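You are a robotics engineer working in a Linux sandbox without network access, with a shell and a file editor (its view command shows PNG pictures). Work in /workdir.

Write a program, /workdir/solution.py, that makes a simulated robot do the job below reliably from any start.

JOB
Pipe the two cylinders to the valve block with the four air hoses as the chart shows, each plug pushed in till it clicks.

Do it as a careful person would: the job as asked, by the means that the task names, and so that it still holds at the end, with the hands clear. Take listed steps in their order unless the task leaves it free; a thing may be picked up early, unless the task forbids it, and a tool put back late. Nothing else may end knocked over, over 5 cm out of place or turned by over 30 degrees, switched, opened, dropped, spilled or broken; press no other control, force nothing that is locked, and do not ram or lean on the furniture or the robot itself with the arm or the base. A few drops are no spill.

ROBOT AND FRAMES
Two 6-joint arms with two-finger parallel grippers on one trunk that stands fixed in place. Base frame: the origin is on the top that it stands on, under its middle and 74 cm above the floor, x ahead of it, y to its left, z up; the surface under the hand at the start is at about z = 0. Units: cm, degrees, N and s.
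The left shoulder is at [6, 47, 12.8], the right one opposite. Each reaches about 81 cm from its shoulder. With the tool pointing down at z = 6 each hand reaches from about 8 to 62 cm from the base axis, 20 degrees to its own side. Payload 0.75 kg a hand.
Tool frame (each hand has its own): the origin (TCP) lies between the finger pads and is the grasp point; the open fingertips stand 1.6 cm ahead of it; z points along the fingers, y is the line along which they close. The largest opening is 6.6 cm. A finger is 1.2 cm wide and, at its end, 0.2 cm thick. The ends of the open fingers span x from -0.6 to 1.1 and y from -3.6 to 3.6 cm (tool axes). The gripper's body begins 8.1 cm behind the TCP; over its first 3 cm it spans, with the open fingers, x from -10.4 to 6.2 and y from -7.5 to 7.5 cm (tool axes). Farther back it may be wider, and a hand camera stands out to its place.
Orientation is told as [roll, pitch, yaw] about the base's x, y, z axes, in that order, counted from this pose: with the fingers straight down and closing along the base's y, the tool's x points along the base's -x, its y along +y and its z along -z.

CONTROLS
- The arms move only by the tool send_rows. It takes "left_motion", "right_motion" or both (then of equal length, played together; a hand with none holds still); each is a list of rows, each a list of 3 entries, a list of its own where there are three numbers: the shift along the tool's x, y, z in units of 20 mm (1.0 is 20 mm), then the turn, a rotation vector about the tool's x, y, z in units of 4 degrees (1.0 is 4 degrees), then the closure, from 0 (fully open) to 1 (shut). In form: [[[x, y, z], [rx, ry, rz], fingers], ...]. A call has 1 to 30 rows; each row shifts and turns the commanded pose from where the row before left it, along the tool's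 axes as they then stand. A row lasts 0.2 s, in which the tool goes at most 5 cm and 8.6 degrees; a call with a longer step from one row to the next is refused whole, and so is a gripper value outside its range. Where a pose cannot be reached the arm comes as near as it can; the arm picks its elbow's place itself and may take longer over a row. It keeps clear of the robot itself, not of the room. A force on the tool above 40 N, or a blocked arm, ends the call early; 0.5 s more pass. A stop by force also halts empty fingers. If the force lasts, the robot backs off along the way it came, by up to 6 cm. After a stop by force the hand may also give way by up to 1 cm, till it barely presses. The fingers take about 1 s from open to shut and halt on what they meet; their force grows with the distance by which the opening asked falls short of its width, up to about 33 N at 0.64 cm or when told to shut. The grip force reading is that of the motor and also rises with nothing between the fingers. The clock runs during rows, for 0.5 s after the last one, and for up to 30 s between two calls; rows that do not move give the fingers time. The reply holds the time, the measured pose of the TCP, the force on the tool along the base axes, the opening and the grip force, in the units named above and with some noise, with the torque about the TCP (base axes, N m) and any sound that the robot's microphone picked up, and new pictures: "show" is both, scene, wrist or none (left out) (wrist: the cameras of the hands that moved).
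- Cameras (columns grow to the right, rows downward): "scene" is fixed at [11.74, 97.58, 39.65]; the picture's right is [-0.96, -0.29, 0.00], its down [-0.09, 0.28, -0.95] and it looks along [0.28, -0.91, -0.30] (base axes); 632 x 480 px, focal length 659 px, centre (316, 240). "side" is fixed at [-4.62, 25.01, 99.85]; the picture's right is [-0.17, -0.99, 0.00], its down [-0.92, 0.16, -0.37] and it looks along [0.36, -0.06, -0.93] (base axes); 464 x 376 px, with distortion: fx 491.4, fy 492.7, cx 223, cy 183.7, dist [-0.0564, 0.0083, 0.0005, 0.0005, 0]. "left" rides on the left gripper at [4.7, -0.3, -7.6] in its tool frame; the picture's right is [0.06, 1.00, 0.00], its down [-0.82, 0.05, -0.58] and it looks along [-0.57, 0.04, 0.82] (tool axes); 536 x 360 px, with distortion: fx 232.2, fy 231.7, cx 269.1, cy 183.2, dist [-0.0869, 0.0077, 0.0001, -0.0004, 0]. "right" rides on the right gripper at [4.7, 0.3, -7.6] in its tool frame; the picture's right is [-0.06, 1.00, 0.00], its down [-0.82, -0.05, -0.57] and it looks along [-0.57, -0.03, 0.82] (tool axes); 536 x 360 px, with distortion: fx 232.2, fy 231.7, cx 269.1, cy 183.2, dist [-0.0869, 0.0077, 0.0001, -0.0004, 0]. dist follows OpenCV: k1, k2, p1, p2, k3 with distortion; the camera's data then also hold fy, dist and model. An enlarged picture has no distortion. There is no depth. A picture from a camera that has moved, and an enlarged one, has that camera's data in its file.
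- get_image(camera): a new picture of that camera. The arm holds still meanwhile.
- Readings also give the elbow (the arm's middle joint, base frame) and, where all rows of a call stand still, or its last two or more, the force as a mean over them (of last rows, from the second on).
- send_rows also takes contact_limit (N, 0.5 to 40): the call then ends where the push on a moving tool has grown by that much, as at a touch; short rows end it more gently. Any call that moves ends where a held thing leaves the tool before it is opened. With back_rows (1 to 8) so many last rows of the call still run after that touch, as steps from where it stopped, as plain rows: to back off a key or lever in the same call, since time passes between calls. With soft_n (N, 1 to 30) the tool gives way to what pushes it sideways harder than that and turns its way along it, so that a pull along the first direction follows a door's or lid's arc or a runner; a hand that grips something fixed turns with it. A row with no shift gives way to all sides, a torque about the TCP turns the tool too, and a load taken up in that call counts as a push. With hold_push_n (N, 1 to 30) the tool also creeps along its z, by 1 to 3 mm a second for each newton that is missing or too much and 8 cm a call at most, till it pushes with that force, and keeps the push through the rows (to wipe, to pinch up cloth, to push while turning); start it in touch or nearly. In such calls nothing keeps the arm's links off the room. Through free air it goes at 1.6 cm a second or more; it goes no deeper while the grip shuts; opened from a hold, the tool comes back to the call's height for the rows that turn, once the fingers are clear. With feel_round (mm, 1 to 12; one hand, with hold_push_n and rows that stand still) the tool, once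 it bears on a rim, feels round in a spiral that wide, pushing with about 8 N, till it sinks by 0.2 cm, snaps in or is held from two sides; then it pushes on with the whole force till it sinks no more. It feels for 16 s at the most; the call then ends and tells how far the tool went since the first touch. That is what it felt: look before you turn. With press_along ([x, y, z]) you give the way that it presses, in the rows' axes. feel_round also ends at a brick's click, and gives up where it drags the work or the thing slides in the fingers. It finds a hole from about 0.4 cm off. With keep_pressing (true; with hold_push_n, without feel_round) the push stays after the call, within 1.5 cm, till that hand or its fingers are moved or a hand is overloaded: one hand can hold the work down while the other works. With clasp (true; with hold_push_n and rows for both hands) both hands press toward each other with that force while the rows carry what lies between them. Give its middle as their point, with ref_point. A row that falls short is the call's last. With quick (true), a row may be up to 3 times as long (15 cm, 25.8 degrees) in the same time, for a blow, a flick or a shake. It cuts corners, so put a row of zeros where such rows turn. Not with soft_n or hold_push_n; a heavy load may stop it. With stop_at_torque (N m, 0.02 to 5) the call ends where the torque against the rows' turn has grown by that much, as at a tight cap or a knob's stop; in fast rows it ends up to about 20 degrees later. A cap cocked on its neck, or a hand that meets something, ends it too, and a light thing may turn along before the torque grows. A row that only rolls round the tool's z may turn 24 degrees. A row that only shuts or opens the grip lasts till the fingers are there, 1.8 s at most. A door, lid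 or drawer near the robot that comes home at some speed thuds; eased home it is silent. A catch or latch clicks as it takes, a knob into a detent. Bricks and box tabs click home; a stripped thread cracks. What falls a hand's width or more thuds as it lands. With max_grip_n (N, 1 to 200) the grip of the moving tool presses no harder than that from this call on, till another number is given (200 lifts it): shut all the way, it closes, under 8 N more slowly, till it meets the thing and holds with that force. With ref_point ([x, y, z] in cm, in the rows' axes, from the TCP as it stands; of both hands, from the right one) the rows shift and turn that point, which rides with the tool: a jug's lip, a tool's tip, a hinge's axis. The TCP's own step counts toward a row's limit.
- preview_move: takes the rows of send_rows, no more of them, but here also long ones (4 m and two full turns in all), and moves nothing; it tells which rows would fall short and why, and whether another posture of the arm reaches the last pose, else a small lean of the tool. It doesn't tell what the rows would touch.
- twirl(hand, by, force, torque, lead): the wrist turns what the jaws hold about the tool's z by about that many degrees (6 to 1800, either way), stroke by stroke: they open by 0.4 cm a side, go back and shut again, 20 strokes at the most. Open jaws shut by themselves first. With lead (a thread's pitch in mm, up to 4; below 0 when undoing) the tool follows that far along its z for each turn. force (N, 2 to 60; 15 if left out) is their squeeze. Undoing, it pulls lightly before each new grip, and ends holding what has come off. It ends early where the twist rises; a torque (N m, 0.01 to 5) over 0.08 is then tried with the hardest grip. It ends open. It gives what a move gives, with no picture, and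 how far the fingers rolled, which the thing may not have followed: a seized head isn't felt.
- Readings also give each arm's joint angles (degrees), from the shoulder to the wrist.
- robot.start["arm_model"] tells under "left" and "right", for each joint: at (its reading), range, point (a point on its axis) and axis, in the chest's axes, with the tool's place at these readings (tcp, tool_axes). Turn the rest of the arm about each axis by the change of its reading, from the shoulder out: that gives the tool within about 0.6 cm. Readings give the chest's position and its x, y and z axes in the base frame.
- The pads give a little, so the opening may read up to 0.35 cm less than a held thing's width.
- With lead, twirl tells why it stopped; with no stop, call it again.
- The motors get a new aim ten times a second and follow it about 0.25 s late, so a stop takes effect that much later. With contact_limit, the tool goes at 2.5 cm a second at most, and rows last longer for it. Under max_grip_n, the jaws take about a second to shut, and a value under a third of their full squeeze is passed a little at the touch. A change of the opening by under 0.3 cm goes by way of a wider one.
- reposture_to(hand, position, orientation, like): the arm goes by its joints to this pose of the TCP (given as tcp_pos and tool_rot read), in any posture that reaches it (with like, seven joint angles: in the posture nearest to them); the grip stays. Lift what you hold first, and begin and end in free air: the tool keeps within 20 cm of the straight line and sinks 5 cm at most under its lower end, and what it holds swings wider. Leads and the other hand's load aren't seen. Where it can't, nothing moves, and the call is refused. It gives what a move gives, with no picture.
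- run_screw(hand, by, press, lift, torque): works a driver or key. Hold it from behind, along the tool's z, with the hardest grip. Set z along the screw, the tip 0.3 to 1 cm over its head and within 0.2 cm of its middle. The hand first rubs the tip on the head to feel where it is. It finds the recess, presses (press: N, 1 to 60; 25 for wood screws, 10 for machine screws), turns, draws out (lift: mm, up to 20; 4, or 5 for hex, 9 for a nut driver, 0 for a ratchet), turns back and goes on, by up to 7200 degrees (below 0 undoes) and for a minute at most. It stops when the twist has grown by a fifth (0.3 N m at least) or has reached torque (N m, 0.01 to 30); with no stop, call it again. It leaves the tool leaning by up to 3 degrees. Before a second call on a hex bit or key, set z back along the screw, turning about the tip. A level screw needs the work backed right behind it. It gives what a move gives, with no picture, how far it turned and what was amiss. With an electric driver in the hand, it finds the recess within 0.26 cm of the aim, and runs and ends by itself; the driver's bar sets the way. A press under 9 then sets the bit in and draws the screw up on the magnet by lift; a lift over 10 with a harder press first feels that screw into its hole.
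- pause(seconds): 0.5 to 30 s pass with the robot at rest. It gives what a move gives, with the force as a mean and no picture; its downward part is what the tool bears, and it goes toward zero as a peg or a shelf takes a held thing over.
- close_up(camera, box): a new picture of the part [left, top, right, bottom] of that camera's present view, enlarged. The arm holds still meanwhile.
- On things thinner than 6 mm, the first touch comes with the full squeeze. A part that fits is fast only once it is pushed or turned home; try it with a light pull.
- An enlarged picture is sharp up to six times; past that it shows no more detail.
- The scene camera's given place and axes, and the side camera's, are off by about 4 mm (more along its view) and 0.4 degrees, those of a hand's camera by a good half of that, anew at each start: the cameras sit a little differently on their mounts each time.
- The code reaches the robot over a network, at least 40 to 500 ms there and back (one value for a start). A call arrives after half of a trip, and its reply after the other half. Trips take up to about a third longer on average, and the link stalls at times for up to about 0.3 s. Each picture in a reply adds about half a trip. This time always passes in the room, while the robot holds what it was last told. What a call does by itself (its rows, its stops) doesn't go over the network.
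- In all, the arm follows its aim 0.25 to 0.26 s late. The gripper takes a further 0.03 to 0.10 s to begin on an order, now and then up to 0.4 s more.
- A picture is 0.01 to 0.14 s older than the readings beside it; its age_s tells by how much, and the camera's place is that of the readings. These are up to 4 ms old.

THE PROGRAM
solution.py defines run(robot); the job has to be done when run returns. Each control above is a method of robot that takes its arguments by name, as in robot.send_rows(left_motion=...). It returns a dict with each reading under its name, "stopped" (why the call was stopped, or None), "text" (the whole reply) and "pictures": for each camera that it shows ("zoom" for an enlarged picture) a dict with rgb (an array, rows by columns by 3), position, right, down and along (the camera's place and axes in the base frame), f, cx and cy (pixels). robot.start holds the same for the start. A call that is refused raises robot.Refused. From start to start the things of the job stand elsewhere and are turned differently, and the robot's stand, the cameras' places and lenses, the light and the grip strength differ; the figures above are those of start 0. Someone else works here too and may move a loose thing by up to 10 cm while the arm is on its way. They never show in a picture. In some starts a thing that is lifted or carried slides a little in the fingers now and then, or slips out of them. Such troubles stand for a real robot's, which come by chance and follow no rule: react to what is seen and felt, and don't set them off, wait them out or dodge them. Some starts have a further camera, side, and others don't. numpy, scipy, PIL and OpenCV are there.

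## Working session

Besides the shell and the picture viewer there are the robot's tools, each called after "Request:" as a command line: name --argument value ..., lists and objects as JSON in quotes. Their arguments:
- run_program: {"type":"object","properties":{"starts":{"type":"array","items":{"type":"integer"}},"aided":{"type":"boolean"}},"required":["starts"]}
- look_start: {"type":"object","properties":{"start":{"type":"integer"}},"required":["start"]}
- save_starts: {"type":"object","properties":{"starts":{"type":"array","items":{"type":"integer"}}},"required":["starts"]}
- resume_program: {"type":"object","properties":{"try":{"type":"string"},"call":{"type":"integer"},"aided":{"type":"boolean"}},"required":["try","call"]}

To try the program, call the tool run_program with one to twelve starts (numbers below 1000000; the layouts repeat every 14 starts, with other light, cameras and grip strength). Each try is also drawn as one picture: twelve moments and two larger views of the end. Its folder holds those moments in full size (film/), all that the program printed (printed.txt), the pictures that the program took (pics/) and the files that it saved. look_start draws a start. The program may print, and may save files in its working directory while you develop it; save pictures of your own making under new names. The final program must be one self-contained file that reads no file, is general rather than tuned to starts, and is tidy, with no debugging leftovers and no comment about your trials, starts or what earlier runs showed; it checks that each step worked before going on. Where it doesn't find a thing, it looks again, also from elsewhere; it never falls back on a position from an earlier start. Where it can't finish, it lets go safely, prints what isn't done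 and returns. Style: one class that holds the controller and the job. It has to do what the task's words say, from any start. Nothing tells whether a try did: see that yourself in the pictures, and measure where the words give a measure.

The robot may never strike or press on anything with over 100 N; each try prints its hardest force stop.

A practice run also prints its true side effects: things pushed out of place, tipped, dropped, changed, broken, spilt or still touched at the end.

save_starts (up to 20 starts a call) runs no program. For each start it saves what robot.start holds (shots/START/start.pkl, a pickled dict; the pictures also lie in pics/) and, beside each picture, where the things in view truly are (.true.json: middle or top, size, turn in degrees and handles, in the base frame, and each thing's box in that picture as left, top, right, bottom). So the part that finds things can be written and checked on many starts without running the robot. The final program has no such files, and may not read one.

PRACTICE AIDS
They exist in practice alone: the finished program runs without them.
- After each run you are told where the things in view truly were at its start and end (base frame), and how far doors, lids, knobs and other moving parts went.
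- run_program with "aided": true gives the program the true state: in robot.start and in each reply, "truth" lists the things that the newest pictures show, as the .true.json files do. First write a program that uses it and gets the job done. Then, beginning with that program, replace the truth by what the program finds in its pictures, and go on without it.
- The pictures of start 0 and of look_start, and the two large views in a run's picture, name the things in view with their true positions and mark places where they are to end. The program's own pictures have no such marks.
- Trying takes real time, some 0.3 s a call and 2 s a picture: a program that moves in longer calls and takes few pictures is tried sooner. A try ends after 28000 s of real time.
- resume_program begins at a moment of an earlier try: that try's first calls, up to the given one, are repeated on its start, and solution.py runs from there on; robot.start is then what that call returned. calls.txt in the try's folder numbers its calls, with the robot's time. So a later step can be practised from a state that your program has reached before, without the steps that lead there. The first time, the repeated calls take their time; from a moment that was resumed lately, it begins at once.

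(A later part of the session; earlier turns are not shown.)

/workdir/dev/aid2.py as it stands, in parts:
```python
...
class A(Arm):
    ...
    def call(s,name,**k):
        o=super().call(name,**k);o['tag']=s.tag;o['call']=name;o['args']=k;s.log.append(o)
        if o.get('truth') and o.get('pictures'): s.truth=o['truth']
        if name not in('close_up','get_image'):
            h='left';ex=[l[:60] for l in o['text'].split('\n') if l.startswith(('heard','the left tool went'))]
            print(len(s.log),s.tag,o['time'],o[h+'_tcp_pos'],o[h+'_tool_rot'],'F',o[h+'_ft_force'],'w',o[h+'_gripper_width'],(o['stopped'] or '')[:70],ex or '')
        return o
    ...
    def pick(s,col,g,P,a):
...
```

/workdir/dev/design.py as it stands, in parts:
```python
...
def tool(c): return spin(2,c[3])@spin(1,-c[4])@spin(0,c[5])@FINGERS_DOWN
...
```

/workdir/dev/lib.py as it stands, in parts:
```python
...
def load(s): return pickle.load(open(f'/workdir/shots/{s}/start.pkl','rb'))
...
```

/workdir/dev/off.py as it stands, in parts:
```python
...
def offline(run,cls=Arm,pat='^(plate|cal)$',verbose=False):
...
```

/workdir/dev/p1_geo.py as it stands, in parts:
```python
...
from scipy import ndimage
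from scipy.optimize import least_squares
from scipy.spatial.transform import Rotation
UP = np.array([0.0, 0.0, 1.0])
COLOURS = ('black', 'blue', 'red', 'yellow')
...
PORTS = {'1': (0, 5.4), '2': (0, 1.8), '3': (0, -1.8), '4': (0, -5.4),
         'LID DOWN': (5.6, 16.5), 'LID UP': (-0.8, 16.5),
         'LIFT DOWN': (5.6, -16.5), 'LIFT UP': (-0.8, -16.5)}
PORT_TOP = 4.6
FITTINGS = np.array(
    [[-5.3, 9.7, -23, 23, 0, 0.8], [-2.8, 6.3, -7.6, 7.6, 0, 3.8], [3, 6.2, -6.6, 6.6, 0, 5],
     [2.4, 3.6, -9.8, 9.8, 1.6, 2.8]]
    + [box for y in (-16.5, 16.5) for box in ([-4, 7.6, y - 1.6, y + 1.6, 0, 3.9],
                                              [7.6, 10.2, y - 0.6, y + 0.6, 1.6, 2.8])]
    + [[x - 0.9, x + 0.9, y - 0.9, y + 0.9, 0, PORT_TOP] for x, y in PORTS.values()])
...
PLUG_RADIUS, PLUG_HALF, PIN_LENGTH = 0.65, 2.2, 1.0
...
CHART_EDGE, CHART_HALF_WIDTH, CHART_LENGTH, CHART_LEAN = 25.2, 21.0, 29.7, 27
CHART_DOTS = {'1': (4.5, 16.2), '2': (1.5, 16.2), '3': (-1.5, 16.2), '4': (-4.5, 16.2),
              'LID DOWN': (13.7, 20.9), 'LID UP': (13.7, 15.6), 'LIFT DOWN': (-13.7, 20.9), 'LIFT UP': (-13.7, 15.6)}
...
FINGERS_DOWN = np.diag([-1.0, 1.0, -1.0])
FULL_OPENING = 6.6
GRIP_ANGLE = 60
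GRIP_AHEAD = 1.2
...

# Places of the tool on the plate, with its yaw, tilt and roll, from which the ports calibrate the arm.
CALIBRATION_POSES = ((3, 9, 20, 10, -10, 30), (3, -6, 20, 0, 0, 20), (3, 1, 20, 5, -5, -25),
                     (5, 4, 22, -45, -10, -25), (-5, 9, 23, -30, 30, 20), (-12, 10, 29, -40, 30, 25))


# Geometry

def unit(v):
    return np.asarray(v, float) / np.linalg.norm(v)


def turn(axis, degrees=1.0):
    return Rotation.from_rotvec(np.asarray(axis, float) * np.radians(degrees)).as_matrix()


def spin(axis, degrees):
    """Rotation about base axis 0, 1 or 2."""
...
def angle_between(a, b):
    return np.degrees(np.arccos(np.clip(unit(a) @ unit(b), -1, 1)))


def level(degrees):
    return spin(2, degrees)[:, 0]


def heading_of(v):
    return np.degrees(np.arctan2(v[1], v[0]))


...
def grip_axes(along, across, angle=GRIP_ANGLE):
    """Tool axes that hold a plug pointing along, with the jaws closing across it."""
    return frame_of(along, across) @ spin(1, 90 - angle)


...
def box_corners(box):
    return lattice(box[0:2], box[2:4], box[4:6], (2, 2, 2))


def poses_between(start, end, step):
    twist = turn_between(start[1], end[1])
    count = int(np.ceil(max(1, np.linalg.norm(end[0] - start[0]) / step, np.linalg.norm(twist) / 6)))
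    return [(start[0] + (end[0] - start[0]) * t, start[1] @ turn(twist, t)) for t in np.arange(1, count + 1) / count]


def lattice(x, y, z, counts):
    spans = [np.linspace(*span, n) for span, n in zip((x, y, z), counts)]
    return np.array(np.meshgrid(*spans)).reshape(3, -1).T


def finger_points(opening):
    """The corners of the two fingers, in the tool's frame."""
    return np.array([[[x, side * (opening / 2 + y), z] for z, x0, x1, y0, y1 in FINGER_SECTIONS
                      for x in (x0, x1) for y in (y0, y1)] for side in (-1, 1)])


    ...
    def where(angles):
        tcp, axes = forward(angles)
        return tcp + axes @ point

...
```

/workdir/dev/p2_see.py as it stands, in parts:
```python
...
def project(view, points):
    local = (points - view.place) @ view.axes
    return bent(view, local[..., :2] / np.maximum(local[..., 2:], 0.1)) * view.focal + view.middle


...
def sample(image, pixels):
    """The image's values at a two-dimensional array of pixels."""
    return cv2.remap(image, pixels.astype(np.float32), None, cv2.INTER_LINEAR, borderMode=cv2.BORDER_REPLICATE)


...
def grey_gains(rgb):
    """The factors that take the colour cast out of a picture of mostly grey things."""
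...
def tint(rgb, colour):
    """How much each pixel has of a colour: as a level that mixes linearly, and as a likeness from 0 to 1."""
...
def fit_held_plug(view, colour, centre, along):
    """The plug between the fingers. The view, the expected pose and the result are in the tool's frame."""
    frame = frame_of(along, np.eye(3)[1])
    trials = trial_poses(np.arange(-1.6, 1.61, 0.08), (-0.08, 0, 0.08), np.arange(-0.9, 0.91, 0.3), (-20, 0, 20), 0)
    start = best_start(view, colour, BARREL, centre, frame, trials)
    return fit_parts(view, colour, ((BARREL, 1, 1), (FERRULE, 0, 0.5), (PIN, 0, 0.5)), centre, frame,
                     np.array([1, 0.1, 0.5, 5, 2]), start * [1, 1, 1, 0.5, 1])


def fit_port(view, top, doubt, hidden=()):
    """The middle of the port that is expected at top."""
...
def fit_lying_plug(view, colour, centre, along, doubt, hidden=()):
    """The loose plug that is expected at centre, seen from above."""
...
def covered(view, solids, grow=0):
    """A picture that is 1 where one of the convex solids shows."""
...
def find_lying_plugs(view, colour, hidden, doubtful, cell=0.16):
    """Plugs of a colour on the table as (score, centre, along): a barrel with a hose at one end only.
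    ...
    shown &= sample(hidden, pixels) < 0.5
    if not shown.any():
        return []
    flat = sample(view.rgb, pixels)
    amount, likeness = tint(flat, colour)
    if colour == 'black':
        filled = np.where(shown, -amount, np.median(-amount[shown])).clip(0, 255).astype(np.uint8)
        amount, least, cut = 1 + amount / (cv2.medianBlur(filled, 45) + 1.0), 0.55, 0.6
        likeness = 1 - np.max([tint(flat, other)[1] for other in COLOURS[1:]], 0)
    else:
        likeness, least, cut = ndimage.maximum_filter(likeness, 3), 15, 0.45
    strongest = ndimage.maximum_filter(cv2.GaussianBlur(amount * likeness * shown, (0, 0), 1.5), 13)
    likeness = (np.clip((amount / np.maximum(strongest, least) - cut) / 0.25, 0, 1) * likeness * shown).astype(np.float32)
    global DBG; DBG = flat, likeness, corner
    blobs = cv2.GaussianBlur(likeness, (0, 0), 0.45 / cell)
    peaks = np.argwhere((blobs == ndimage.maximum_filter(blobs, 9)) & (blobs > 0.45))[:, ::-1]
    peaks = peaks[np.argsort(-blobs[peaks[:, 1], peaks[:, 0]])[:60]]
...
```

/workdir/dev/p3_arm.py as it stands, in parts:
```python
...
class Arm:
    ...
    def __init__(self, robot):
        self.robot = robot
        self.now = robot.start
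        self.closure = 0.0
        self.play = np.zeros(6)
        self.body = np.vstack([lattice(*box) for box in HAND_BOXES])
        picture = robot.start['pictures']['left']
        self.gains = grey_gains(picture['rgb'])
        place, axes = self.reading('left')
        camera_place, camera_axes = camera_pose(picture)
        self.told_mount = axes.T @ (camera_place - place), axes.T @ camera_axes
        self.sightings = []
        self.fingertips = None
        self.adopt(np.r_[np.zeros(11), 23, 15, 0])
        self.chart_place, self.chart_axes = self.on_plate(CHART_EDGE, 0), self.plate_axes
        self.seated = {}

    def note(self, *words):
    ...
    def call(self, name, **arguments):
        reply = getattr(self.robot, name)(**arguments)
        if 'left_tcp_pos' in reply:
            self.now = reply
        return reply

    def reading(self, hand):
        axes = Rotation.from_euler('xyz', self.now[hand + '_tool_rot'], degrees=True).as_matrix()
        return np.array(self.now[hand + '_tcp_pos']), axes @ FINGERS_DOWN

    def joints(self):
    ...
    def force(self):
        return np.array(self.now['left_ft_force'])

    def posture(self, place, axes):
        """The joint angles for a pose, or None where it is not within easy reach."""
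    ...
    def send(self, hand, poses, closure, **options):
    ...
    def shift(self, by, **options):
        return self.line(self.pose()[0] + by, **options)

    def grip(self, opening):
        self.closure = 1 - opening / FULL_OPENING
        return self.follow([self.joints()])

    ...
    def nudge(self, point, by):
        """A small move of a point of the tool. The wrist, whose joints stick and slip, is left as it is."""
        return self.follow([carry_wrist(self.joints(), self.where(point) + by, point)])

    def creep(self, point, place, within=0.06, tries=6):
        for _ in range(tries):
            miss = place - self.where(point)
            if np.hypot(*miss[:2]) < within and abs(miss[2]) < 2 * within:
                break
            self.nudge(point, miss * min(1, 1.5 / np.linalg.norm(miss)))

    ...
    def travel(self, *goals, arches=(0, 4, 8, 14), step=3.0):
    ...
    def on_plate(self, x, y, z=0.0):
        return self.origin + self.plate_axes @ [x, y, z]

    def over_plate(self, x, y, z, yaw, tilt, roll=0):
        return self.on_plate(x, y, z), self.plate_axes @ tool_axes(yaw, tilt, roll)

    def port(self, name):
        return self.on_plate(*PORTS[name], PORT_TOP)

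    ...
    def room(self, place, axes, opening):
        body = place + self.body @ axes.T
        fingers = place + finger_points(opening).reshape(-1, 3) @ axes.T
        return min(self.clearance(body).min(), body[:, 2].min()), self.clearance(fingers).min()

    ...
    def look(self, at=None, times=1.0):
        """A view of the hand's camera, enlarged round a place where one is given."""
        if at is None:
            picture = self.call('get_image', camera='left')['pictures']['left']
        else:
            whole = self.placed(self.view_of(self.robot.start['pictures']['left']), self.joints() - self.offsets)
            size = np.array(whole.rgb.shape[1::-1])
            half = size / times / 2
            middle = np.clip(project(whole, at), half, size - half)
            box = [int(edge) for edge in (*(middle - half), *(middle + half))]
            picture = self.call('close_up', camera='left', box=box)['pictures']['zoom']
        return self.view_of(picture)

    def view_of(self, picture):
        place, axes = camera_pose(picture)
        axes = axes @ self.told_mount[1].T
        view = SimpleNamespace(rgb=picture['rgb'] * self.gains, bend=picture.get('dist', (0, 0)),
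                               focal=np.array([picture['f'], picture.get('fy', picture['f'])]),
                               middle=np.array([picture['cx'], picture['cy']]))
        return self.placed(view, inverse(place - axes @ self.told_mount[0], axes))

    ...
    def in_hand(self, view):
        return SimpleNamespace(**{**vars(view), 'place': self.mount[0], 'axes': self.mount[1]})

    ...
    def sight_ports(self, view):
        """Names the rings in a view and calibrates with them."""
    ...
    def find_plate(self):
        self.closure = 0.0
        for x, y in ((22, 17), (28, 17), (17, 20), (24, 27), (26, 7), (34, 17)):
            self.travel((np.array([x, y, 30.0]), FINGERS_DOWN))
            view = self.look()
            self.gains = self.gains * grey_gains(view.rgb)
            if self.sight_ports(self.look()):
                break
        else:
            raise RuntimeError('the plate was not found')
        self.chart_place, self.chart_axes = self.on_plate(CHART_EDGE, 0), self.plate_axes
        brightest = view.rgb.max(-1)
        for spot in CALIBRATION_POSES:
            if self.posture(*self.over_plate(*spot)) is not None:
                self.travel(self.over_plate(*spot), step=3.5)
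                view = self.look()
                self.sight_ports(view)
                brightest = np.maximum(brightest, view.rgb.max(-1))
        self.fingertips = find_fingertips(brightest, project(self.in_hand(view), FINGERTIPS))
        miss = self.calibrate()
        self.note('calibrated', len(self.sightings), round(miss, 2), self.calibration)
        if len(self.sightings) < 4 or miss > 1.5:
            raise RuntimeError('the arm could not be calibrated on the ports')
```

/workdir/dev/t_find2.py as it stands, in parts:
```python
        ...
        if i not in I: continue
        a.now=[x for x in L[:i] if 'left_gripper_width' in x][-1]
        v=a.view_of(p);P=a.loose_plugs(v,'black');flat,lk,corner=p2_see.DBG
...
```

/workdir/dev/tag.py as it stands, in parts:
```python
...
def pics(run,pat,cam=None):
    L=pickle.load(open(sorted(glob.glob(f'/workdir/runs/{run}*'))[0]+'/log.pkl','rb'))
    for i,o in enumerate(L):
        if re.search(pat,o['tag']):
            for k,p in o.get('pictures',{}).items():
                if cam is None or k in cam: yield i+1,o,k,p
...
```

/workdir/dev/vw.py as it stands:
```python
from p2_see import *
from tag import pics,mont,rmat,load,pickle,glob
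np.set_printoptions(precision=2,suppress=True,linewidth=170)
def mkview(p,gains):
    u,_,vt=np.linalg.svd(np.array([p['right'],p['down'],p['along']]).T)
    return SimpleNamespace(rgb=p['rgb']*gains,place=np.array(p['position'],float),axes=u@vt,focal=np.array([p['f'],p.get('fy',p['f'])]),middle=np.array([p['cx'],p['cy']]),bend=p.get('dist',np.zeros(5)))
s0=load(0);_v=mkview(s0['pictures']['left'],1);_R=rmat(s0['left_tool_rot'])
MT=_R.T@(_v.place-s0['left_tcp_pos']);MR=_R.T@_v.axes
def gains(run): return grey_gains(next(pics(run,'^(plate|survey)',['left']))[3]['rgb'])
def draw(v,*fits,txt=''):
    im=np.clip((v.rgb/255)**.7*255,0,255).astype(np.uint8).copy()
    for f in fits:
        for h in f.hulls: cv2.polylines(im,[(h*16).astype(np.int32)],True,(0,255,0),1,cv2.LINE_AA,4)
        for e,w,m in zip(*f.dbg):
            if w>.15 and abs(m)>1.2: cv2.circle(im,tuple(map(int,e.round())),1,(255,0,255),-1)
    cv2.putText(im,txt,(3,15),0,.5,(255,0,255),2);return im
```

View /workdir/v/a.png

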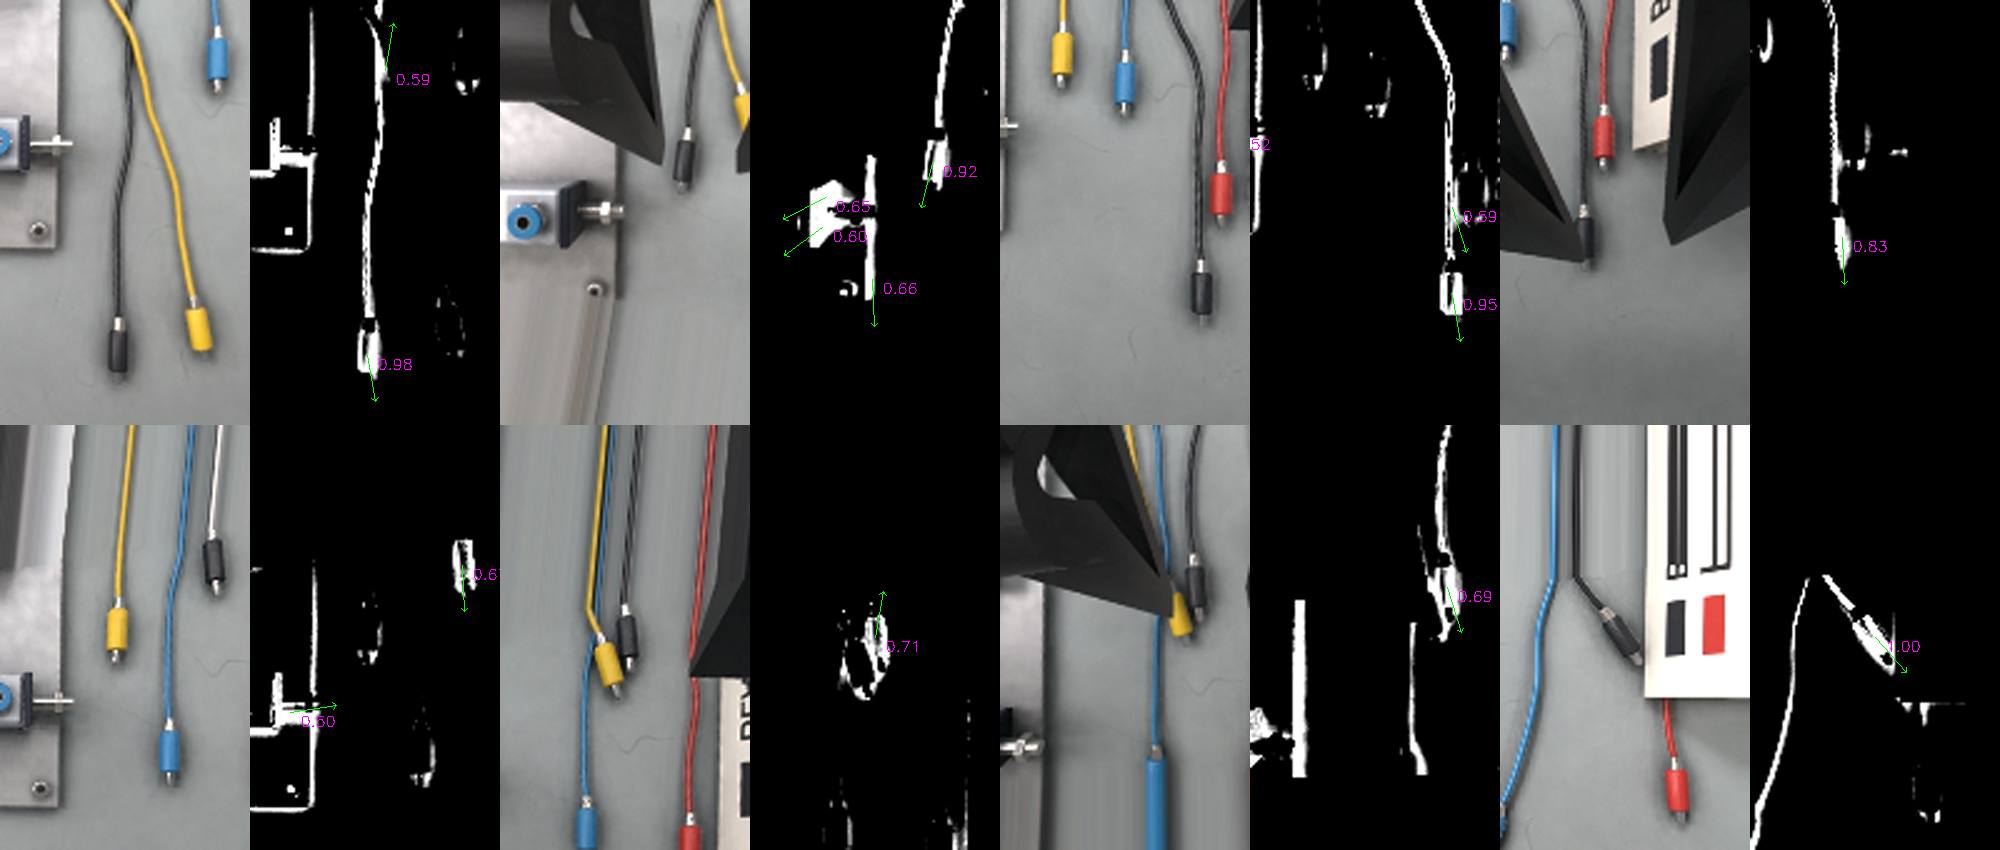

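```bash
cd /workdir/dev; python - <<'EOF'
s=open('p2_see.py').read()
s=s.replace("        likeness = 1 - np.max([tint(flat","        amount = ndimage.grey_closing(amount, 3)\n        likeness = 1 - np.max([tint(flat")
s=s.replace("(-0.08, 0, 0.08), np.arange(-0.9","np.arange(-0.2, 0.21, 0.1), np.arange(-0.9")
open('p2_see.py','w').write(s)

s=open('p1_geo.py').read()
s=s.replace("from scipy.optimize import least_squares","from scipy.optimize import least_squares, linear_sum_assignment")
s=s.replace('''PORT_TOP = 4.6
''','''PORT_TOP = 4.6
# From right to left, so that the hand, which comes from the left, keeps out of the finished loops.
ORDER = ('LIFT DOWN', 'LIFT UP', '4', '1', '3', '2', 'LID UP', 'LID DOWN')
''')
s=s.replace('''# Places of the tool on the plate, with its yaw, tilt and roll, from which the ports calibrate the arm.
''','''HELD_ALONG = np.array([np.sin(np.radians(GRIP_ANGLE)), 0, np.cos(np.radians(GRIP_ANGLE))])
HELD_CENTRE = UP * GRIP_AHEAD + HELD_ALONG * 0.15
TRAVEL_HEIGHT = 17

# Poses to look from: the tool's place on the plate, with its yaw, tilt and roll.
''')
s=s.replace('''(-12, 10, 29, -40, 30, 25))
''','''(-12, 10, 29, -40, 30, 25))
CHART_POSES = ((2, 3, 24, 0, 65), (4, 8, 22, -12, 62), (6, 0, 26, 0, 55), (0, 14, 26, -25, 60))
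SURVEY_POSES = ((13, 19, 29, 0, 0), (14, 31, 27, 0, 0), (14, 4, 27, 0, 0), (2, 16, 30, 0, -5), (4, -4, 28, 0, -5),
                (20, 28, 26, 20, 10), (-6, 4, 30, 0, -10), (12, -12, 25, -20, 5))
''')
open('p1_geo.py','w').write(s)

s=open('p3_arm.py').read()
s=s.replace('''        self.seated = {}
''','''        self.wanted, self.seated = {}, {}
        self.held = None
        self.clicks = self.pops = 0
''')
s=s.replace('''            self.now = reply
        return reply
''','''            self.now = reply
        for line in reply['text'].splitlines():
            if line.startswith('heard'):
                self.clicks += 'snap' in line
                self.pops += 'pop' in line
        return reply
''')
s=s.replace('''            view = self.look()
            self.gains = self.gains * grey_gains(view.rgb)
            if self.sight_ports(self.look()):
''','''            view = self.look()
            gains = grey_gains(view.rgb)
            self.gains, view.rgb = self.gains * gains, view.rgb * gains
            if self.sight_ports(view):
''')
open('p3_arm.py','w').write(s)
EOF
cat > p4_job.py <<'EOF'
from p3_arm import *


class Job(Arm):

    # The chart

    def on_chart(self, spots):
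        """Points of the board, given as (to the left, up the board)."""
        return self.chart_place + np.insert(spots, 0, 0, axis=-1) @ (self.chart_axes @ spin(1, CHART_LEAN)).T

    def sight_chart(self, view):
        """Finds the chart by its eight dots and returns the colour of each port, or None."""
        inks = np.dstack([cv2.GaussianBlur(tint(view.rgb, colour)[1], (0, 0), view.focal[0] / 130) for colour in COLOURS])
        probes = np.array(list(CHART_DOTS.values()))[:, None] + [[0, 0], [0.9, 0.9], [0.9, -0.9], [-0.9, 0.9], [-0.9, -0.9]]
        local = (self.on_chart(probes) - self.chart_place).reshape(-1, 3)
        best = np.zeros(3)
        for reach, count in ((np.array([9, 9, 24]), 25), (np.array([1, 1, 4]), 11)):
            trials = best + lattice(*np.c_[-reach, reach], (count, count, count))
            turns = Rotation.from_rotvec(trials * UP, degrees=True).as_matrix()
            points = self.chart_place + (trials * (1 - UP))[:, None] + local @ turns.transpose(0, 2, 1)
            seen = sample(inks, project(view, points)).reshape(len(trials), 2, 4, 5, 4)
            dots = seen[..., 0, :] - seen[..., 1:, :].mean(-2)
            winner = dots.max(2).sum((1, 2)).argmax()
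            best = trials[winner]
        picks = [linear_sum_assignment(-group) for group in dots[winner]]
        weakest = min(group[pick].min() for group, pick in zip(dots[winner], picks))
        self.note('chart', best, round(weakest, 2))
        if weakest < 0.3:
            return None
        self.chart_place, self.chart_axes = self.chart_place + best * (1 - UP), spin(2, best[2]) @ self.chart_axes
        return dict(zip(CHART_DOTS, (COLOURS[k] for pick in picks for k in pick[1])))

    def read_chart(self):
        for spot in CHART_POSES:
            if self.posture(*self.over_plate(*spot)) is not None:
                self.travel(self.over_plate(*spot))
                colours = self.sight_chart(self.look(self.on_chart(np.array([0.0, 17.0])), 1.4))
                if colours:
                    return colours
        raise RuntimeError('the chart could not be read')

    # Taking a plug

    def fingers_in(self, view):
        return view.tool[0] + finger_points(self.now['left_gripper_width']) @ view.tool[1].T

    def loose_plugs(self, view, colour):
        corners = self.on_chart(lattice((-CHART_HALF_WIDTH, CHART_HALF_WIDTH), (0.6, CHART_LENGTH), (0, 0), (9, 9, 1))[:, :2])
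        ports = [self.port(name) + box_corners([-0.9, 0.9, -0.9, 0.9, -0.5, 2.8 * (name in self.seated)]) for name in PORTS]
        hidden = np.maximum(covered(view, [corners, *ports]), covered(view, self.fingers_in(view), 3))
        fittings = covered(view, [self.origin + box_corners(box) @ self.plate_axes.T for box in FITTINGS])
        self.dbg = hidden
        return find_lying_plugs(view, colour, hidden, fittings)

    def plan_grasp(self, centre, along, angles=(GRIP_ANGLE, 65, 55)):
        """The easiest way to take a lying plug, or None. The jaws may stand skew; they turn the plug as they shut."""
        best = None
        for skew in (0, 12, -12, 22, -22, 32, -32, 42, -42):
            opening = 2.0 + abs(skew) * 0.04
            aim = spin(2, skew) @ along
            for angle in angles:
                for lean in (0, 8, -8, 16, -16):
                    cost = abs(angle - angles[0]) * 0.15 + lean ** 2 * 0.012 + abs(skew) * 0.1
                    axes = turn(aim, lean) @ grip_axes(aim, np.cross(aim, UP), angle)
                    place = centre - along * 0.15 - axes[:, 2] * GRIP_AHEAD
                    if best and cost > best.cost or any(self.posture(place + UP * z, axes) is None for z in (0, 7)):
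                        continue
                    body, fingers = self.room(place, axes, opening)
                    cost += 3 * max(0, 1.4 - body) + 3 * max(0, 0.6 - fingers)
                    if body > 0.5 and fingers > -0.1 and (best is None or cost < best.cost):
                        best = SimpleNamespace(cost=cost, place=place, axes=axes, opening=opening, skew=skew, angle=angle)
        return best

    def rise(self):
        place, axes = self.pose()
        for height in (TRAVEL_HEIGHT, 14, 11):
            goal = np.r_[place[:2], height]
            if place[2] < height - 1 and self.posture(goal, axes) is not None:
                return [(goal, axes)]
        return []

    def measure_lying(self, colour, centre, along, doubt):
        view = self.look(centre, 3)
        hulls = [cv2.convexHull(project(view, finger[:12]).astype(np.float32)) for finger in self.fingers_in(view)]
        fit = fit_lying_plug(view, colour, centre, along, doubt, hulls)
        self.note('lying', fit.centre, fit.along, round(fit.support, 2), view=view, fits=[fit])
        return fit if fit.support > 0.25 else None

    def close_in(self, colour, centre, along):
        """Brings the open hand over a plug and measures it from there. It may have been moved meanwhile."""
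        self.closure = 0.0
        for _ in range(4):
            grasp = self.plan_grasp(centre, along)
            if grasp is None:
                return None
            self.travel(*self.rise() * int(np.linalg.norm(self.pose()[0] - centre) > 12), (grasp.place + UP * 7, grasp.axes))
            seen = [(score - 0.03 * np.linalg.norm(at - centre), at, way)
                    for score, at, way in self.loose_plugs(self.look(), colour)]
            score, at, way = max(seen, key=lambda plug: plug[0], default=(0, centre, along))
            self.note('near', round(score, 2), at, way)
            if score < 0.55:
                return None
            if np.linalg.norm(at - centre) < 2 and angle_between(way, along) < 25:
                return self.measure_lying(colour, at, way, 0.6)
            centre, along = at, way
        return None

    def check_hold(self, colour, view=None):
        """Measures the plug between the fingers."""
        if not 0.95 < self.now['left_gripper_width'] < 1.4:
            raise RuntimeError('the plug is not between the fingers')
        view = self.in_hand(view or self.look(self.where(HELD_CENTRE), 2.5))
        fit = fit_held_plug(view, colour, *((self.held.centre, self.held.along) if self.held else (HELD_CENTRE, HELD_ALONG)))
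        fit.tip = fit.centre + fit.along * PLUG_HALF
        self.note('held', fit.centre - HELD_CENTRE, round(angle_between(fit.along, UP), 1), round(fit.along[1] * 57, 1), round(fit.support, 2), view=view, fits=[fit])
        if fit.support < 0.15:
            raise RuntimeError('the plug is not seen between the fingers')
        self.held = fit

    def take(self, colour, plug):
        along = unit(plug.along * (1 - UP))
        grasp = self.plan_grasp(plug.centre, along)
        if grasp is None:
            raise RuntimeError('the plug is out of reach')
        self.note('grasp', round(grasp.cost, 1), grasp.skew, grasp.angle)
        self.closure = 1 - grasp.opening / FULL_OPENING
        self.line(grasp.place + UP * 2.2, grasp.axes, step=1.0)
        plug = self.measure_lying(colour, plug.centre, along, 0.3) or plug
        aim = np.r_[plug.centre[:2], max(plug.centre[2], PLUG_RADIUS)] - along * 0.15
        between = UP * GRIP_AHEAD
        self.creep(between, aim + UP * 1.4, within=0.1, tries=3)
        for height in (0.6, -0.1, -0.2):
            self.nudge(between, aim + UP * height - self.where(between))
        self.note('down', self.where(between) - aim)
        self.grip(0)
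        self.draw_clear()
        self.shift(UP * 7)
        self.check_hold(colour)

    def draw_clear(self):
        pass

    def fetch(self, colour):
        """Looks for a loose plug of a colour from one place after another and takes it. Of two, the left one."""
        mistaken = []
        for spot in SURVEY_POSES:
            if self.posture(*self.over_plate(*spot)) is None:
                continue
            self.closure = 0.0
            self.travel(*self.rise(), self.over_plate(*spot))
            choice = []
            for score, centre, along in self.loose_plugs(self.look(), colour)[:4]:
                grasp = self.plan_grasp(centre, along)
                self.note('plug', round(score, 2), (centre - self.origin) @ self.plate_axes, round(heading_of(along)), grasp and round(grasp.cost, 1))
                if grasp and score > 0.7 and all(np.linalg.norm(centre - other) > 1 for other in mistaken):
                    choice.append((min(score, 1.05) + 0.003 * centre[1] - 0.02 * grasp.cost, centre, along))
            if choice:
                _, centre, along = max(choice, key=lambda plug: plug[0])
                plug = self.close_in(colour, centre, along)
                if plug:
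                    return self.take(colour, plug)
                mistaken.append(centre)
        raise RuntimeError(f'no loose {colour} plug was found within reach')

    def first_reachable(self, poses):
        for pose in poses:
            if self.posture(*pose) is not None and min(self.room(*pose, 3)) > 1:
                return [pose]
        return []

    def swing_tail(self, name):
        """Poses that let the hose hang and then trail, so that its free end comes to lie where the hand can take it."""
        axes = self.pose()[1]
        x, y, z, heading = {'1': (10, 31, 42, 68), 'LIFT DOWN': (16, 26, 37, 52)}.get(name, (16, 26, 37, 44))
        trail = np.array(PORTS[name]) + level(heading)[:2] * 16
        poses = self.first_reachable((self.on_plate(13 + dx, 30, 20), axes) for dx in (0, 3, 6))
        for spot in ((x - 3, y + 2, z, -20, 18), (x, y, z, 45, 22), (*trail, 22, 40, 22)):
            poses += self.first_reachable(self.over_plate(*np.add(spot, (dx, 0, 0, 0, tilt)))
                                          for dx in (0, 2, 4, 7) for tilt in (0, 8, 16))
        return poses

    # Plugging in

    def entry_axes(self, heading):
        return grip_axes(-UP, np.cross(UP, level(heading))) @ grip_axes(self.held.along, np.eye(3)[1]).T

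    def plan_entry(self, name):
        """The heading of the hand for pushing the held plug straight down into a port."""
        best = None
        wanted = -100 if name.startswith('LID') else -25
        for heading in range(-120, 46, 5):
            axes = self.entry_axes(heading)
            place = self.port(name) + UP * 1.2 - axes @ self.held.centre
            back = place - axes[:, 2] * 4
            postures = [self.posture(spot, axes) for spot in (place, back, back + UP * 9, place + UP * 10)]
            if any(q is None for q in postures):
                continue
            body, fingers = self.room(place, axes, 2.4)
            cost = (abs(heading - wanted) * 0.02 + 2 * max(0, 2.5 - body) + 3 * max(0, 0.6 - fingers)
                    + max(0, 1.5 - self.room(back, axes, 2.4)[0]) + 0.1 * max(0, 35 - postures[0][4]))
            if body > 0.3 and fingers > 0 and (best is None or cost < best[0]):
                best = cost, heading
        self.note('entry', name, best)
        if best is None:
            raise RuntimeError('the plug sits too awkwardly in the fingers')
        return best[1]

    def hover(self, top, heading, height):
        axes = self.entry_axes(heading)
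        return top + UP * height - axes @ self.held.tip, axes

    def sight_port(self, name, top, doubt):
        """Measures the held plug and the port under it in one picture and returns the port's middle."""
        view = self.look((self.where(self.held.centre - self.held.along) + top) / 2, 2.2)
        self.check_hold(self.wanted[name], view)
        fit = fit_port(view, top, doubt, self.held.hulls)
        self.note('port', fit.centre - self.port(name), round(fit.support, 2), 'tip', self.where(self.held.tip) - fit.centre, 'tilt', self.pose()[1] @ self.held.along * 57, view=view, fits=[self.held, fit])
        return fit.centre if fit.support > 0.3 else top

    def push(self, top):
        """Lowers the pin into the port and presses it home. Tells how it ended."""
        tip, clicks = self.held.tip, self.clicks
        for _ in range(3):
            self.nudge(tip, (top - self.where(tip)) * (1 - UP) - UP * 0.3)
        if (top - self.where(tip))[2] < 0.25:
            self.nudge(tip, -UP * 0.3)
            if (top - self.where(tip))[2] < 0.25:
                return 'rim'
        for _ in range(12):
            if self.clicks > clicks or self.force()[2] > 24:
                break
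            self.nudge(tip, (top - self.where(tip) + 0.04 * self.force()) * (1 - UP) - UP * 0.4)
        return 'home' if self.clicks > clicks else 'stuck'

    def ease(self):
        for _ in range(4):
            if np.linalg.norm(self.force()) < 4.5:
                break
            self.nudge(self.held.tip, self.force() * 0.08)

    def insert(self, name, via):
        heading = self.plan_entry(name)
        top = self.port(name)
        place, axes = self.hover(top, heading, 9)
        self.travel(*via, (place - level(heading) * 2, axes))
        self.check_hold(self.wanted[name])
        heading = self.plan_entry(name)
        self.line(*self.hover(top, heading, 1.8), step=2.0)
        for _ in range(4):
            top = self.sight_port(name, top, 0.8)
            if angle_between(self.pose()[1] @ self.held.along, -UP) > 3:
                self.line(*self.hover(top, self.plan_entry(name), 1.2), step=1.0)
            self.creep(self.held.tip, top + UP * 0.7, within=0.15, tries=3)
            top = self.sight_port(name, top, 0.3)
            self.creep(self.held.tip, top + UP * 0.4)
            self.note('aim', self.where(self.held.tip) - top)
            outcome = self.push(top)
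            self.note('RESULT', name, outcome, self.where(self.held.tip) - top)
            self.ease()
            if outcome == 'home':
                break
            self.sight_port(name, top, 0.3)
            self.creep(self.held.tip, top + UP * 1.4, within=0.3, tries=4)
        else:
            raise RuntimeError(f'the plug did not click into {name}')
        self.look(self.where(self.held.tip), 2.2)
        self.seated[name] = self.wanted[name]
        self.held = None
        self.grip(2.4)
        self.shift(-self.pose()[1][:, 2] * 4, step=1.5)
        self.look(top + UP, 2)
        self.shift(UP * 9)

    # The job

    def let_go(self):
        """Lays down what the hand may hold and leaves it open, in free air."""
        self.held = None
        self.grip(3)
        self.shift(UP * 6)

    def connect(self, name):
        colour = self.wanted[name]
        self.fetch(colour)
        self.insert(name, self.rise() if colour in self.seated.values() else self.swing_tail(name))

    def run(self):
        self.send('right', poses_between(self.reading('right'), (np.array([25, -40, 25.0]), FINGERS_DOWN), 3), 0.0)
        self.find_plate()
        self.wanted = self.read_chart()
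        for name in ORDER:
            for _ in range(3):
                try:
                    self.connect(name)
                    break
                except RuntimeError as trouble:
                    self.note('TROUBLE', trouble)
                    self.let_go()
        self.closure = 0.0
        for spot in ((-1, 8, 26, 0, -5), (-10, 6, 24, -20, 30), (8, 0, 24, 0, -15)):
            for pose in self.first_reachable([self.over_plate(*spot)]):
                self.travel(pose)
                self.look()
        print('DONE', self.seated, self.pops)
EOF
cat > devlog.py <<'EOF'
import sys,pickle,inspect,os
from p4_job import *
np.set_printoptions(precision=2,suppress=True,linewidth=170,legacy='1.25')
SKIP={'call','send','follow','line','shift','grip','nudge','travel','look','<lambda>','<genexpr>','<listcomp>'}
def overlay(v,fits,txt):
    im=np.clip((np.maximum(v.rgb,0)/255)**.7*255,0,255).astype(np.uint8).copy()
    for f in fits:
        for h in f.hulls: cv2.polylines(im,[(h*16).astype(np.int32)],True,(0,255,0),1,cv2.LINE_AA,4)
    cv2.putText(im,txt,(3,15),0,.5,(255,0,255),2);return im
class Logged:
    def __init__(s,robot): s.log=[];s.fits=[];s.truth=[];super().__init__(robot)
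    def note(s,*w,view=None,fits=()):
        print('    >',*w)
        if view is not None: s.fits.append((len(s.log),w[0],cv2.imencode('.jpg',overlay(view,fits,f'{len(s.log)} {w[0]}')[...,::-1])[1]))
    def call(s,name,**k):
        st=[];f=sys._getframe(1)
        while f:
            if f.f_code.co_name not in SKIP and '/dev/' in f.f_code.co_filename: st.append(f.f_code.co_name)
            f=f.f_back
        o=super().call(name,**k);o=dict(o);o['tag']='<'.join(st[:2]);o['call']=name;o['args']=k;o['cal']=s.calibration;o['seated']=dict(s.seated);s.log.append(o)
        ex=[l[:70] for l in o['text'].split('\n') if l.startswith(('heard','the left tool went'))]
        if 'left_tcp_pos' in o and name!='get_image':
            p,R=s.pose();print(len(s.log),o['tag'],o['time'],((p-s.origin)@s.plate_axes),'F',o['left_ft_force'],'w',o['left_gripper_width'],(o['stopped'] or '')[:90],ex or '')
        else:
            T=o.get('truth') or [];P=s.where(HELD_CENTRE);tr=[t for t in T if t['name'].endswith('plug') and 'hose' in t['name']]
            ch=[(t['centre'],t['yaw']) for t in T if t['name']=='air line chart' and abs(t['yaw']+90)>.5]
            row=min((18.3,23.3,28.3),key=lambda r:abs(r-s.origin[0]));P=(P-s.origin)@s.plate_axes
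            tr=sorted(((t['name'].split()[0],(np.array(t['centre'])-[row,15,0]).round(1),t['tilt']) for t in tr),key=lambda t:np.linalg.norm(t[1]-P))[:1]
            print(len(s.log),'PIC',o['tag'],*tr,ch or '',ex or '')
        return o
    def go(s):
        try: s.run()
        finally: pickle.dump(s.log,open('log.pkl','wb'));pickle.dump(s.fits,open('fits.pkl','wb'))
class X(Logged,Job): pass
EOF
cat > ../solution.py <<'EOF'
import sys; sys.path.insert(0,'/workdir/dev')
from devlog import *
def run(robot): X(robot).go()
EOF
cat > t_chart.py <<'EOF'
from off import *
from p4_job import *
import time
for r in('012_start10','012_start1','012_start4'):
    a=offline(r,Job);a.note=print;home=a.chart_place,a.chart_axes
    print([a.posture(*a.over_plate(*s)) is not None for s in CHART_POSES+SURVEY_POSES])
    for n,(i,o,k,p) in enumerate(pics(r,'^(plate|cal)$')):
        if n in(0,3,8,14):
            a.chart_place,a.chart_axes=home;t=time.time();print(n,a.sight_chart(a.view_of(p)),time.time()-t)
    a.held=SimpleNamespace(centre=HELD_CENTRE,along=HELD_ALONG,tip=HELD_CENTRE+2.2*HELD_ALONG)
    a.now=dict(a.now,left_tool_rot=[0,30,-90])
    for n in ORDER: a.plan_entry(n);a.seated[n]=1;print([((p-a.origin).round().tolist()) for p,_ in a.swing_tail(n)])
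for n in range(14):
    s=load(n);print(n,s['left_tcp_pos'],s['left_tool_rot'],s['right_tcp_pos'],s['right_tool_rot'])
EOF
python t_chart.py
```

```text
012_start10 7 0.3 [ 0.09  0.02 -2.66 -4.87  2.07  0.02 -0.24 -0.02 -0.32  0.06  0.04 30.61 15.39  0.88]
[True, True, True, True, True, True, True, True, True, True, True, False]
chart [0. 0. 0.] 0.71
0 {'1': 'blue', '2': 'yellow', '3': 'red', '4': 'black', 'LID DOWN': 'blue', 'LID UP': 'red', 'LIFT DOWN': 'black', 'LIFT UP': 'yellow'} 0.32786130905151367
chart [ 6.15  2.45 22.8 ] 0.0
3 None 0.23726963996887207
chart [-0.2  0.   0. ] 0.8
8 {'1': 'blue', '2': 'yellow', '3': 'red', '4': 'black', 'LID DOWN': 'blue', 'LID UP': 'red', 'LIFT DOWN': 'black', 'LIFT UP': 'yellow'} 0.24073457717895508
chart [-1.3  -0.55  3.2 ] 0.19
14 None 0.28809642791748047
entry LIFT DOWN (np.float64(0.891995453901526), -30)
[[13.0, 30.0, 20.0], [13.0, 28.0, 37.0], [16.0, 26.0, 37.0], [16.0, -4.0, 22.0]]
entry LIFT UP (np.float64(0.6173986814159946), -25)
[[13.0, 30.0, 20.0], [13.0, 28.0, 37.0], [16.0, 26.0, 37.0], [11.0, -5.0, 22.0]]
entry 4 (np.float64(0.6173986814159982), -25)
[[13.0, 30.0, 20.0], [13.0, 28.0, 37.0], [16.0, 26.0, 37.0], [11.0, 6.0, 22.0]]
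entry 1 (np.float64(0.6173986814159982), -25)
[[13.0, 30.0, 20.0], [6.0, 33.0, 42.0], [10.0, 31.0, 42.0], [6.0, 20.0, 22.0]]
entry 3 (np.float64(0.6173986814159995), -25)
[[13.0, 30.0, 20.0], [13.0, 28.0, 37.0], [16.0, 26.0, 37.0], [11.0, 9.0, 22.0]]
entry 2 (np.float64(0.8729078014537004), 0)
[[13.0, 30.0, 20.0], [13.0, 28.0, 37.0], [16.0, 26.0, 37.0], [11.0, 13.0, 22.0]]
entry LID UP (np.float64(0.4438878220803324), -100)
[[13.0, 30.0, 20.0], [13.0, 28.0, 37.0], [16.0, 26.0, 37.0], [10.0, 28.0, 22.0]]
entry LID DOWN (np.float64(0.44388782208034255), -100)
[[13.0, 30.0, 20.0], [13.0, 28.0, 37.0], [16.0, 26.0, 37.0], [17.0, 28.0, 22.0]]
012_start1 12 0.34 [ 0.27 -0.63 -2.88 -0.33  1.74  0.04  0.04  0.07 -0.29 -0.03 -0.01 19.24 15.27  0.87]
[True, True, True, False, True, True, True, True, True, True, True, True]
chart [0.2 0.  0. ] 0.86
0 {'1': 'blue', '2': 'yellow', '3': 'red', '4': 'black', 'LID DOWN': 'blue', 'LID UP': 'red', 'LIFT DOWN': 'black', 'LIFT UP': 'yellow'} 0.284487247467041
chart [ 0.  -0.2  1.6] -0.01
3 None 0.2539377212524414
chart [ 0.4  0.2 -0.8] -0.02
8 None 0.252422571182251
chart [0.4 0.  0. ] 0.44
14 {'1': 'blue', '2': 'yellow', '3': 'red', '4': 'black', 'LID DOWN': 'blue', 'LID UP': 'red', 'LIFT DOWN': 'black', 'LIFT UP': 'yellow'} 0.2893333435058594
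entry LIFT DOWN (np.float64(0.7646146862621171), -30)
[[13.0, 30.0, 20.0], [13.0, 28.0, 37.0], [16.0, 26.0, 37.0], [16.0, -4.0, 22.0]]
entry LIFT UP (np.float64(2.9316409273351813), -60)
[[13.0, 30.0, 20.0], [13.0, 28.0, 37.0], [16.0, 26.0, 37.0], [11.0, -5.0, 22.0]]
entry 4 (np.float64(0.6172628531145906), -25)
[[13.0, 30.0, 20.0], [13.0, 28.0, 37.0], [16.0, 26.0, 37.0], [11.0, 6.0, 22.0]]
entry 1 (np.float64(0.6172628531145887), -25)
[[13.0, 30.0, 20.0], [6.0, 33.0, 42.0], [10.0, 31.0, 42.0], [6.0, 20.0, 22.0]]
entry 3 (np.float64(0.6172628531145898), -25)
[[13.0, 30.0, 20.0], [13.0, 28.0, 37.0], [16.0, 26.0, 37.0], [11.0, 9.0, 22.0]]
entry 2 (np.float64(0.872858457780592), 0)
[[13.0, 30.0, 20.0], [13.0, 28.0, 37.0], [16.0, 26.0, 37.0], [11.0, 13.0, 22.0]]
entry LID UP (np.float64(3.3832651016381208), 35)
[[13.0, 30.0, 20.0], [13.0, 28.0, 37.0], [16.0, 26.0, 37.0], [10.0, 28.0, 22.0]]
entry LID DOWN (np.float64(0.5697495037400433), -100)
[[13.0, 30.0, 20.0], [13.0, 28.0, 37.0], [16.0, 26.0, 37.0], [17.0, 28.0, 22.0]]
012_start4 8 0.21 [ 0.12  0.07 -2.5   1.29 -2.18 -0.13 -0.08  0.21 -0.34 -0.42 -0.02 23.28 15.45  0.93]
[True, True, True, False, True, True, True, True, True, True, True, False]
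chart [0. 0. 0.] 0.81
0 {'1': 'blue', '2': 'yellow', '3': 'red', '4': 'black', 'LID DOWN': 'blue', 'LID UP': 'red', 'LIFT DOWN': 'black', 'LIFT UP': 'yellow'} 0.2985837459564209
chart [  0.75   2.4  -14.8 ] 0.0
3 None 0.29305028915405273
chart [ 0.  -0.2 -0.4] 0.0
8 None 0.33893632888793945
chart [-0.55  0.    1.2 ] 0.38
14 {'1': 'blue', '2': 'yellow', '3': 'red', '4': 'black', 'LID DOWN': 'blue', 'LID UP': 'red', 'LIFT DOWN': 'black', 'LIFT UP': 'yellow'} 0.3082923889160156
entry LIFT DOWN (np.float64(0.7650283814834078), -30)
[[13.0, 30.0, 20.0], [13.0, 28.0, 37.0], [16.0, 26.0, 37.0], [16.0, -4.0, 22.0]]
entry LIFT UP (np.float64(1.0992402697286607), -45)
[[13.0, 30.0, 20.0], [13.0, 28.0, 37.0], [16.0, 26.0, 37.0], [11.0, -5.0, 22.0]]
entry 4 (np.float64(0.6178729655555821), -25)
[[13.0, 30.0, 20.0], [13.0, 28.0, 37.0], [16.0, 26.0, 37.0], [11.0, 6.0, 22.0]]
entry 1 (np.float64(0.6178729655555839), -25)
[[13.0, 30.0, 20.0], [6.0, 33.0, 42.0], [9.0, 31.0, 42.0], [6.0, 20.0, 22.0]]
entry 3 (np.float64(0.6178729655555839), -25)
[[13.0, 30.0, 20.0], [13.0, 28.0, 37.0], [16.0, 26.0, 37.0], [11.0, 9.0, 22.0]]
entry 2 (np.float64(0.8730810972202308), 0)
[[13.0, 30.0, 20.0], [13.0, 28.0, 37.0], [16.0, 26.0, 37.0], [11.0, 13.0, 22.0]]
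entry LID UP (np.float64(0.9178729655555831), -115)
[[13.0, 30.0, 20.0], [13.0, 28.0, 37.0], [16.0, 26.0, 37.0], [10.0, 28.0, 22.0]]
entry LID DOWN (np.float64(0.4443124196734755), -100)
[[13.0, 30.0, 20.0], [13.0, 28.0, 37.0], [16.0, 26.0, 37.0], [17.0, 28.0, 22.0]]
0 [38.06, 30.65, 22.91] [0.4, 0.8, -0.1] [28.81, -2.28, 22.75] [-0.9, 0.5, 0.2]
1 [27.0, 35.59, 30.83] [0.4, 0.6, 0.0] [39.53, -46.92, 20.34] [0.0, 0.8, 0.0]
2 [42.64, 39.81, 25.43] [0.2, 0.8, 0.0] [28.77, -2.06, 22.76] [-0.8, 0.4, 0.2]
3 [29.25, 29.99, 33.15] [0.5, 0.6, 0.0] [28.76, -2.78, 22.77] [-0.9, 0.5, 0.3]
4 [30.45, 35.73, 27.63] [0.4, 0.7, -0.1] [39.57, -46.97, 20.35] [-0.1, 0.7, 0.0]
5 [39.22, 39.94, 27.37] [0.1, 0.8, -0.1] [39.53, -46.95, 20.33] [0.0, 0.8, -0.1]
6 [39.03, 38.03, 26.39] [0.3, 0.7, 0.0] [28.89, -0.1, 22.72] [-0.8, 0.5, 0.3]
7 [37.51, 34.86, 22.99] [0.3, 0.7, 0.0] [28.87, 0.08, 22.68] [-0.8, 0.5, 0.3]
8 [32.88, 36.94, 29.88] [0.4, 0.7, 0.0] [35.1, -4.22, 22.74] [-0.8, 0.5, 0.2]
9 [37.99, 38.47, 28.17] [0.3, 0.6, -0.2] [39.53, -46.99, 20.33] [-0.1, 0.8, 0.3]
10 [35.7, 36.06, 23.03] [0.3, 0.7, 0.0] [28.74, -2.28, 22.75] [-0.9, 0.5, 0.3]
11 [31.34, 27.7, 28.71] [0.5, 0.6, -0.1] [28.9, -1.16, 22.71] [-0.9, 0.4, 0.3]
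12 [33.12, 42.08, 29.88] [0.3, 0.7, 0.0] [39.51, -47.12, 20.35] [-0.1, 0.8, -0.3]
13 [37.07, 31.41, 27.4] [0.4, 0.6, -0.1] [28.69, -3.38, 26.97] [-0.9, 0.5, 0.3]
```

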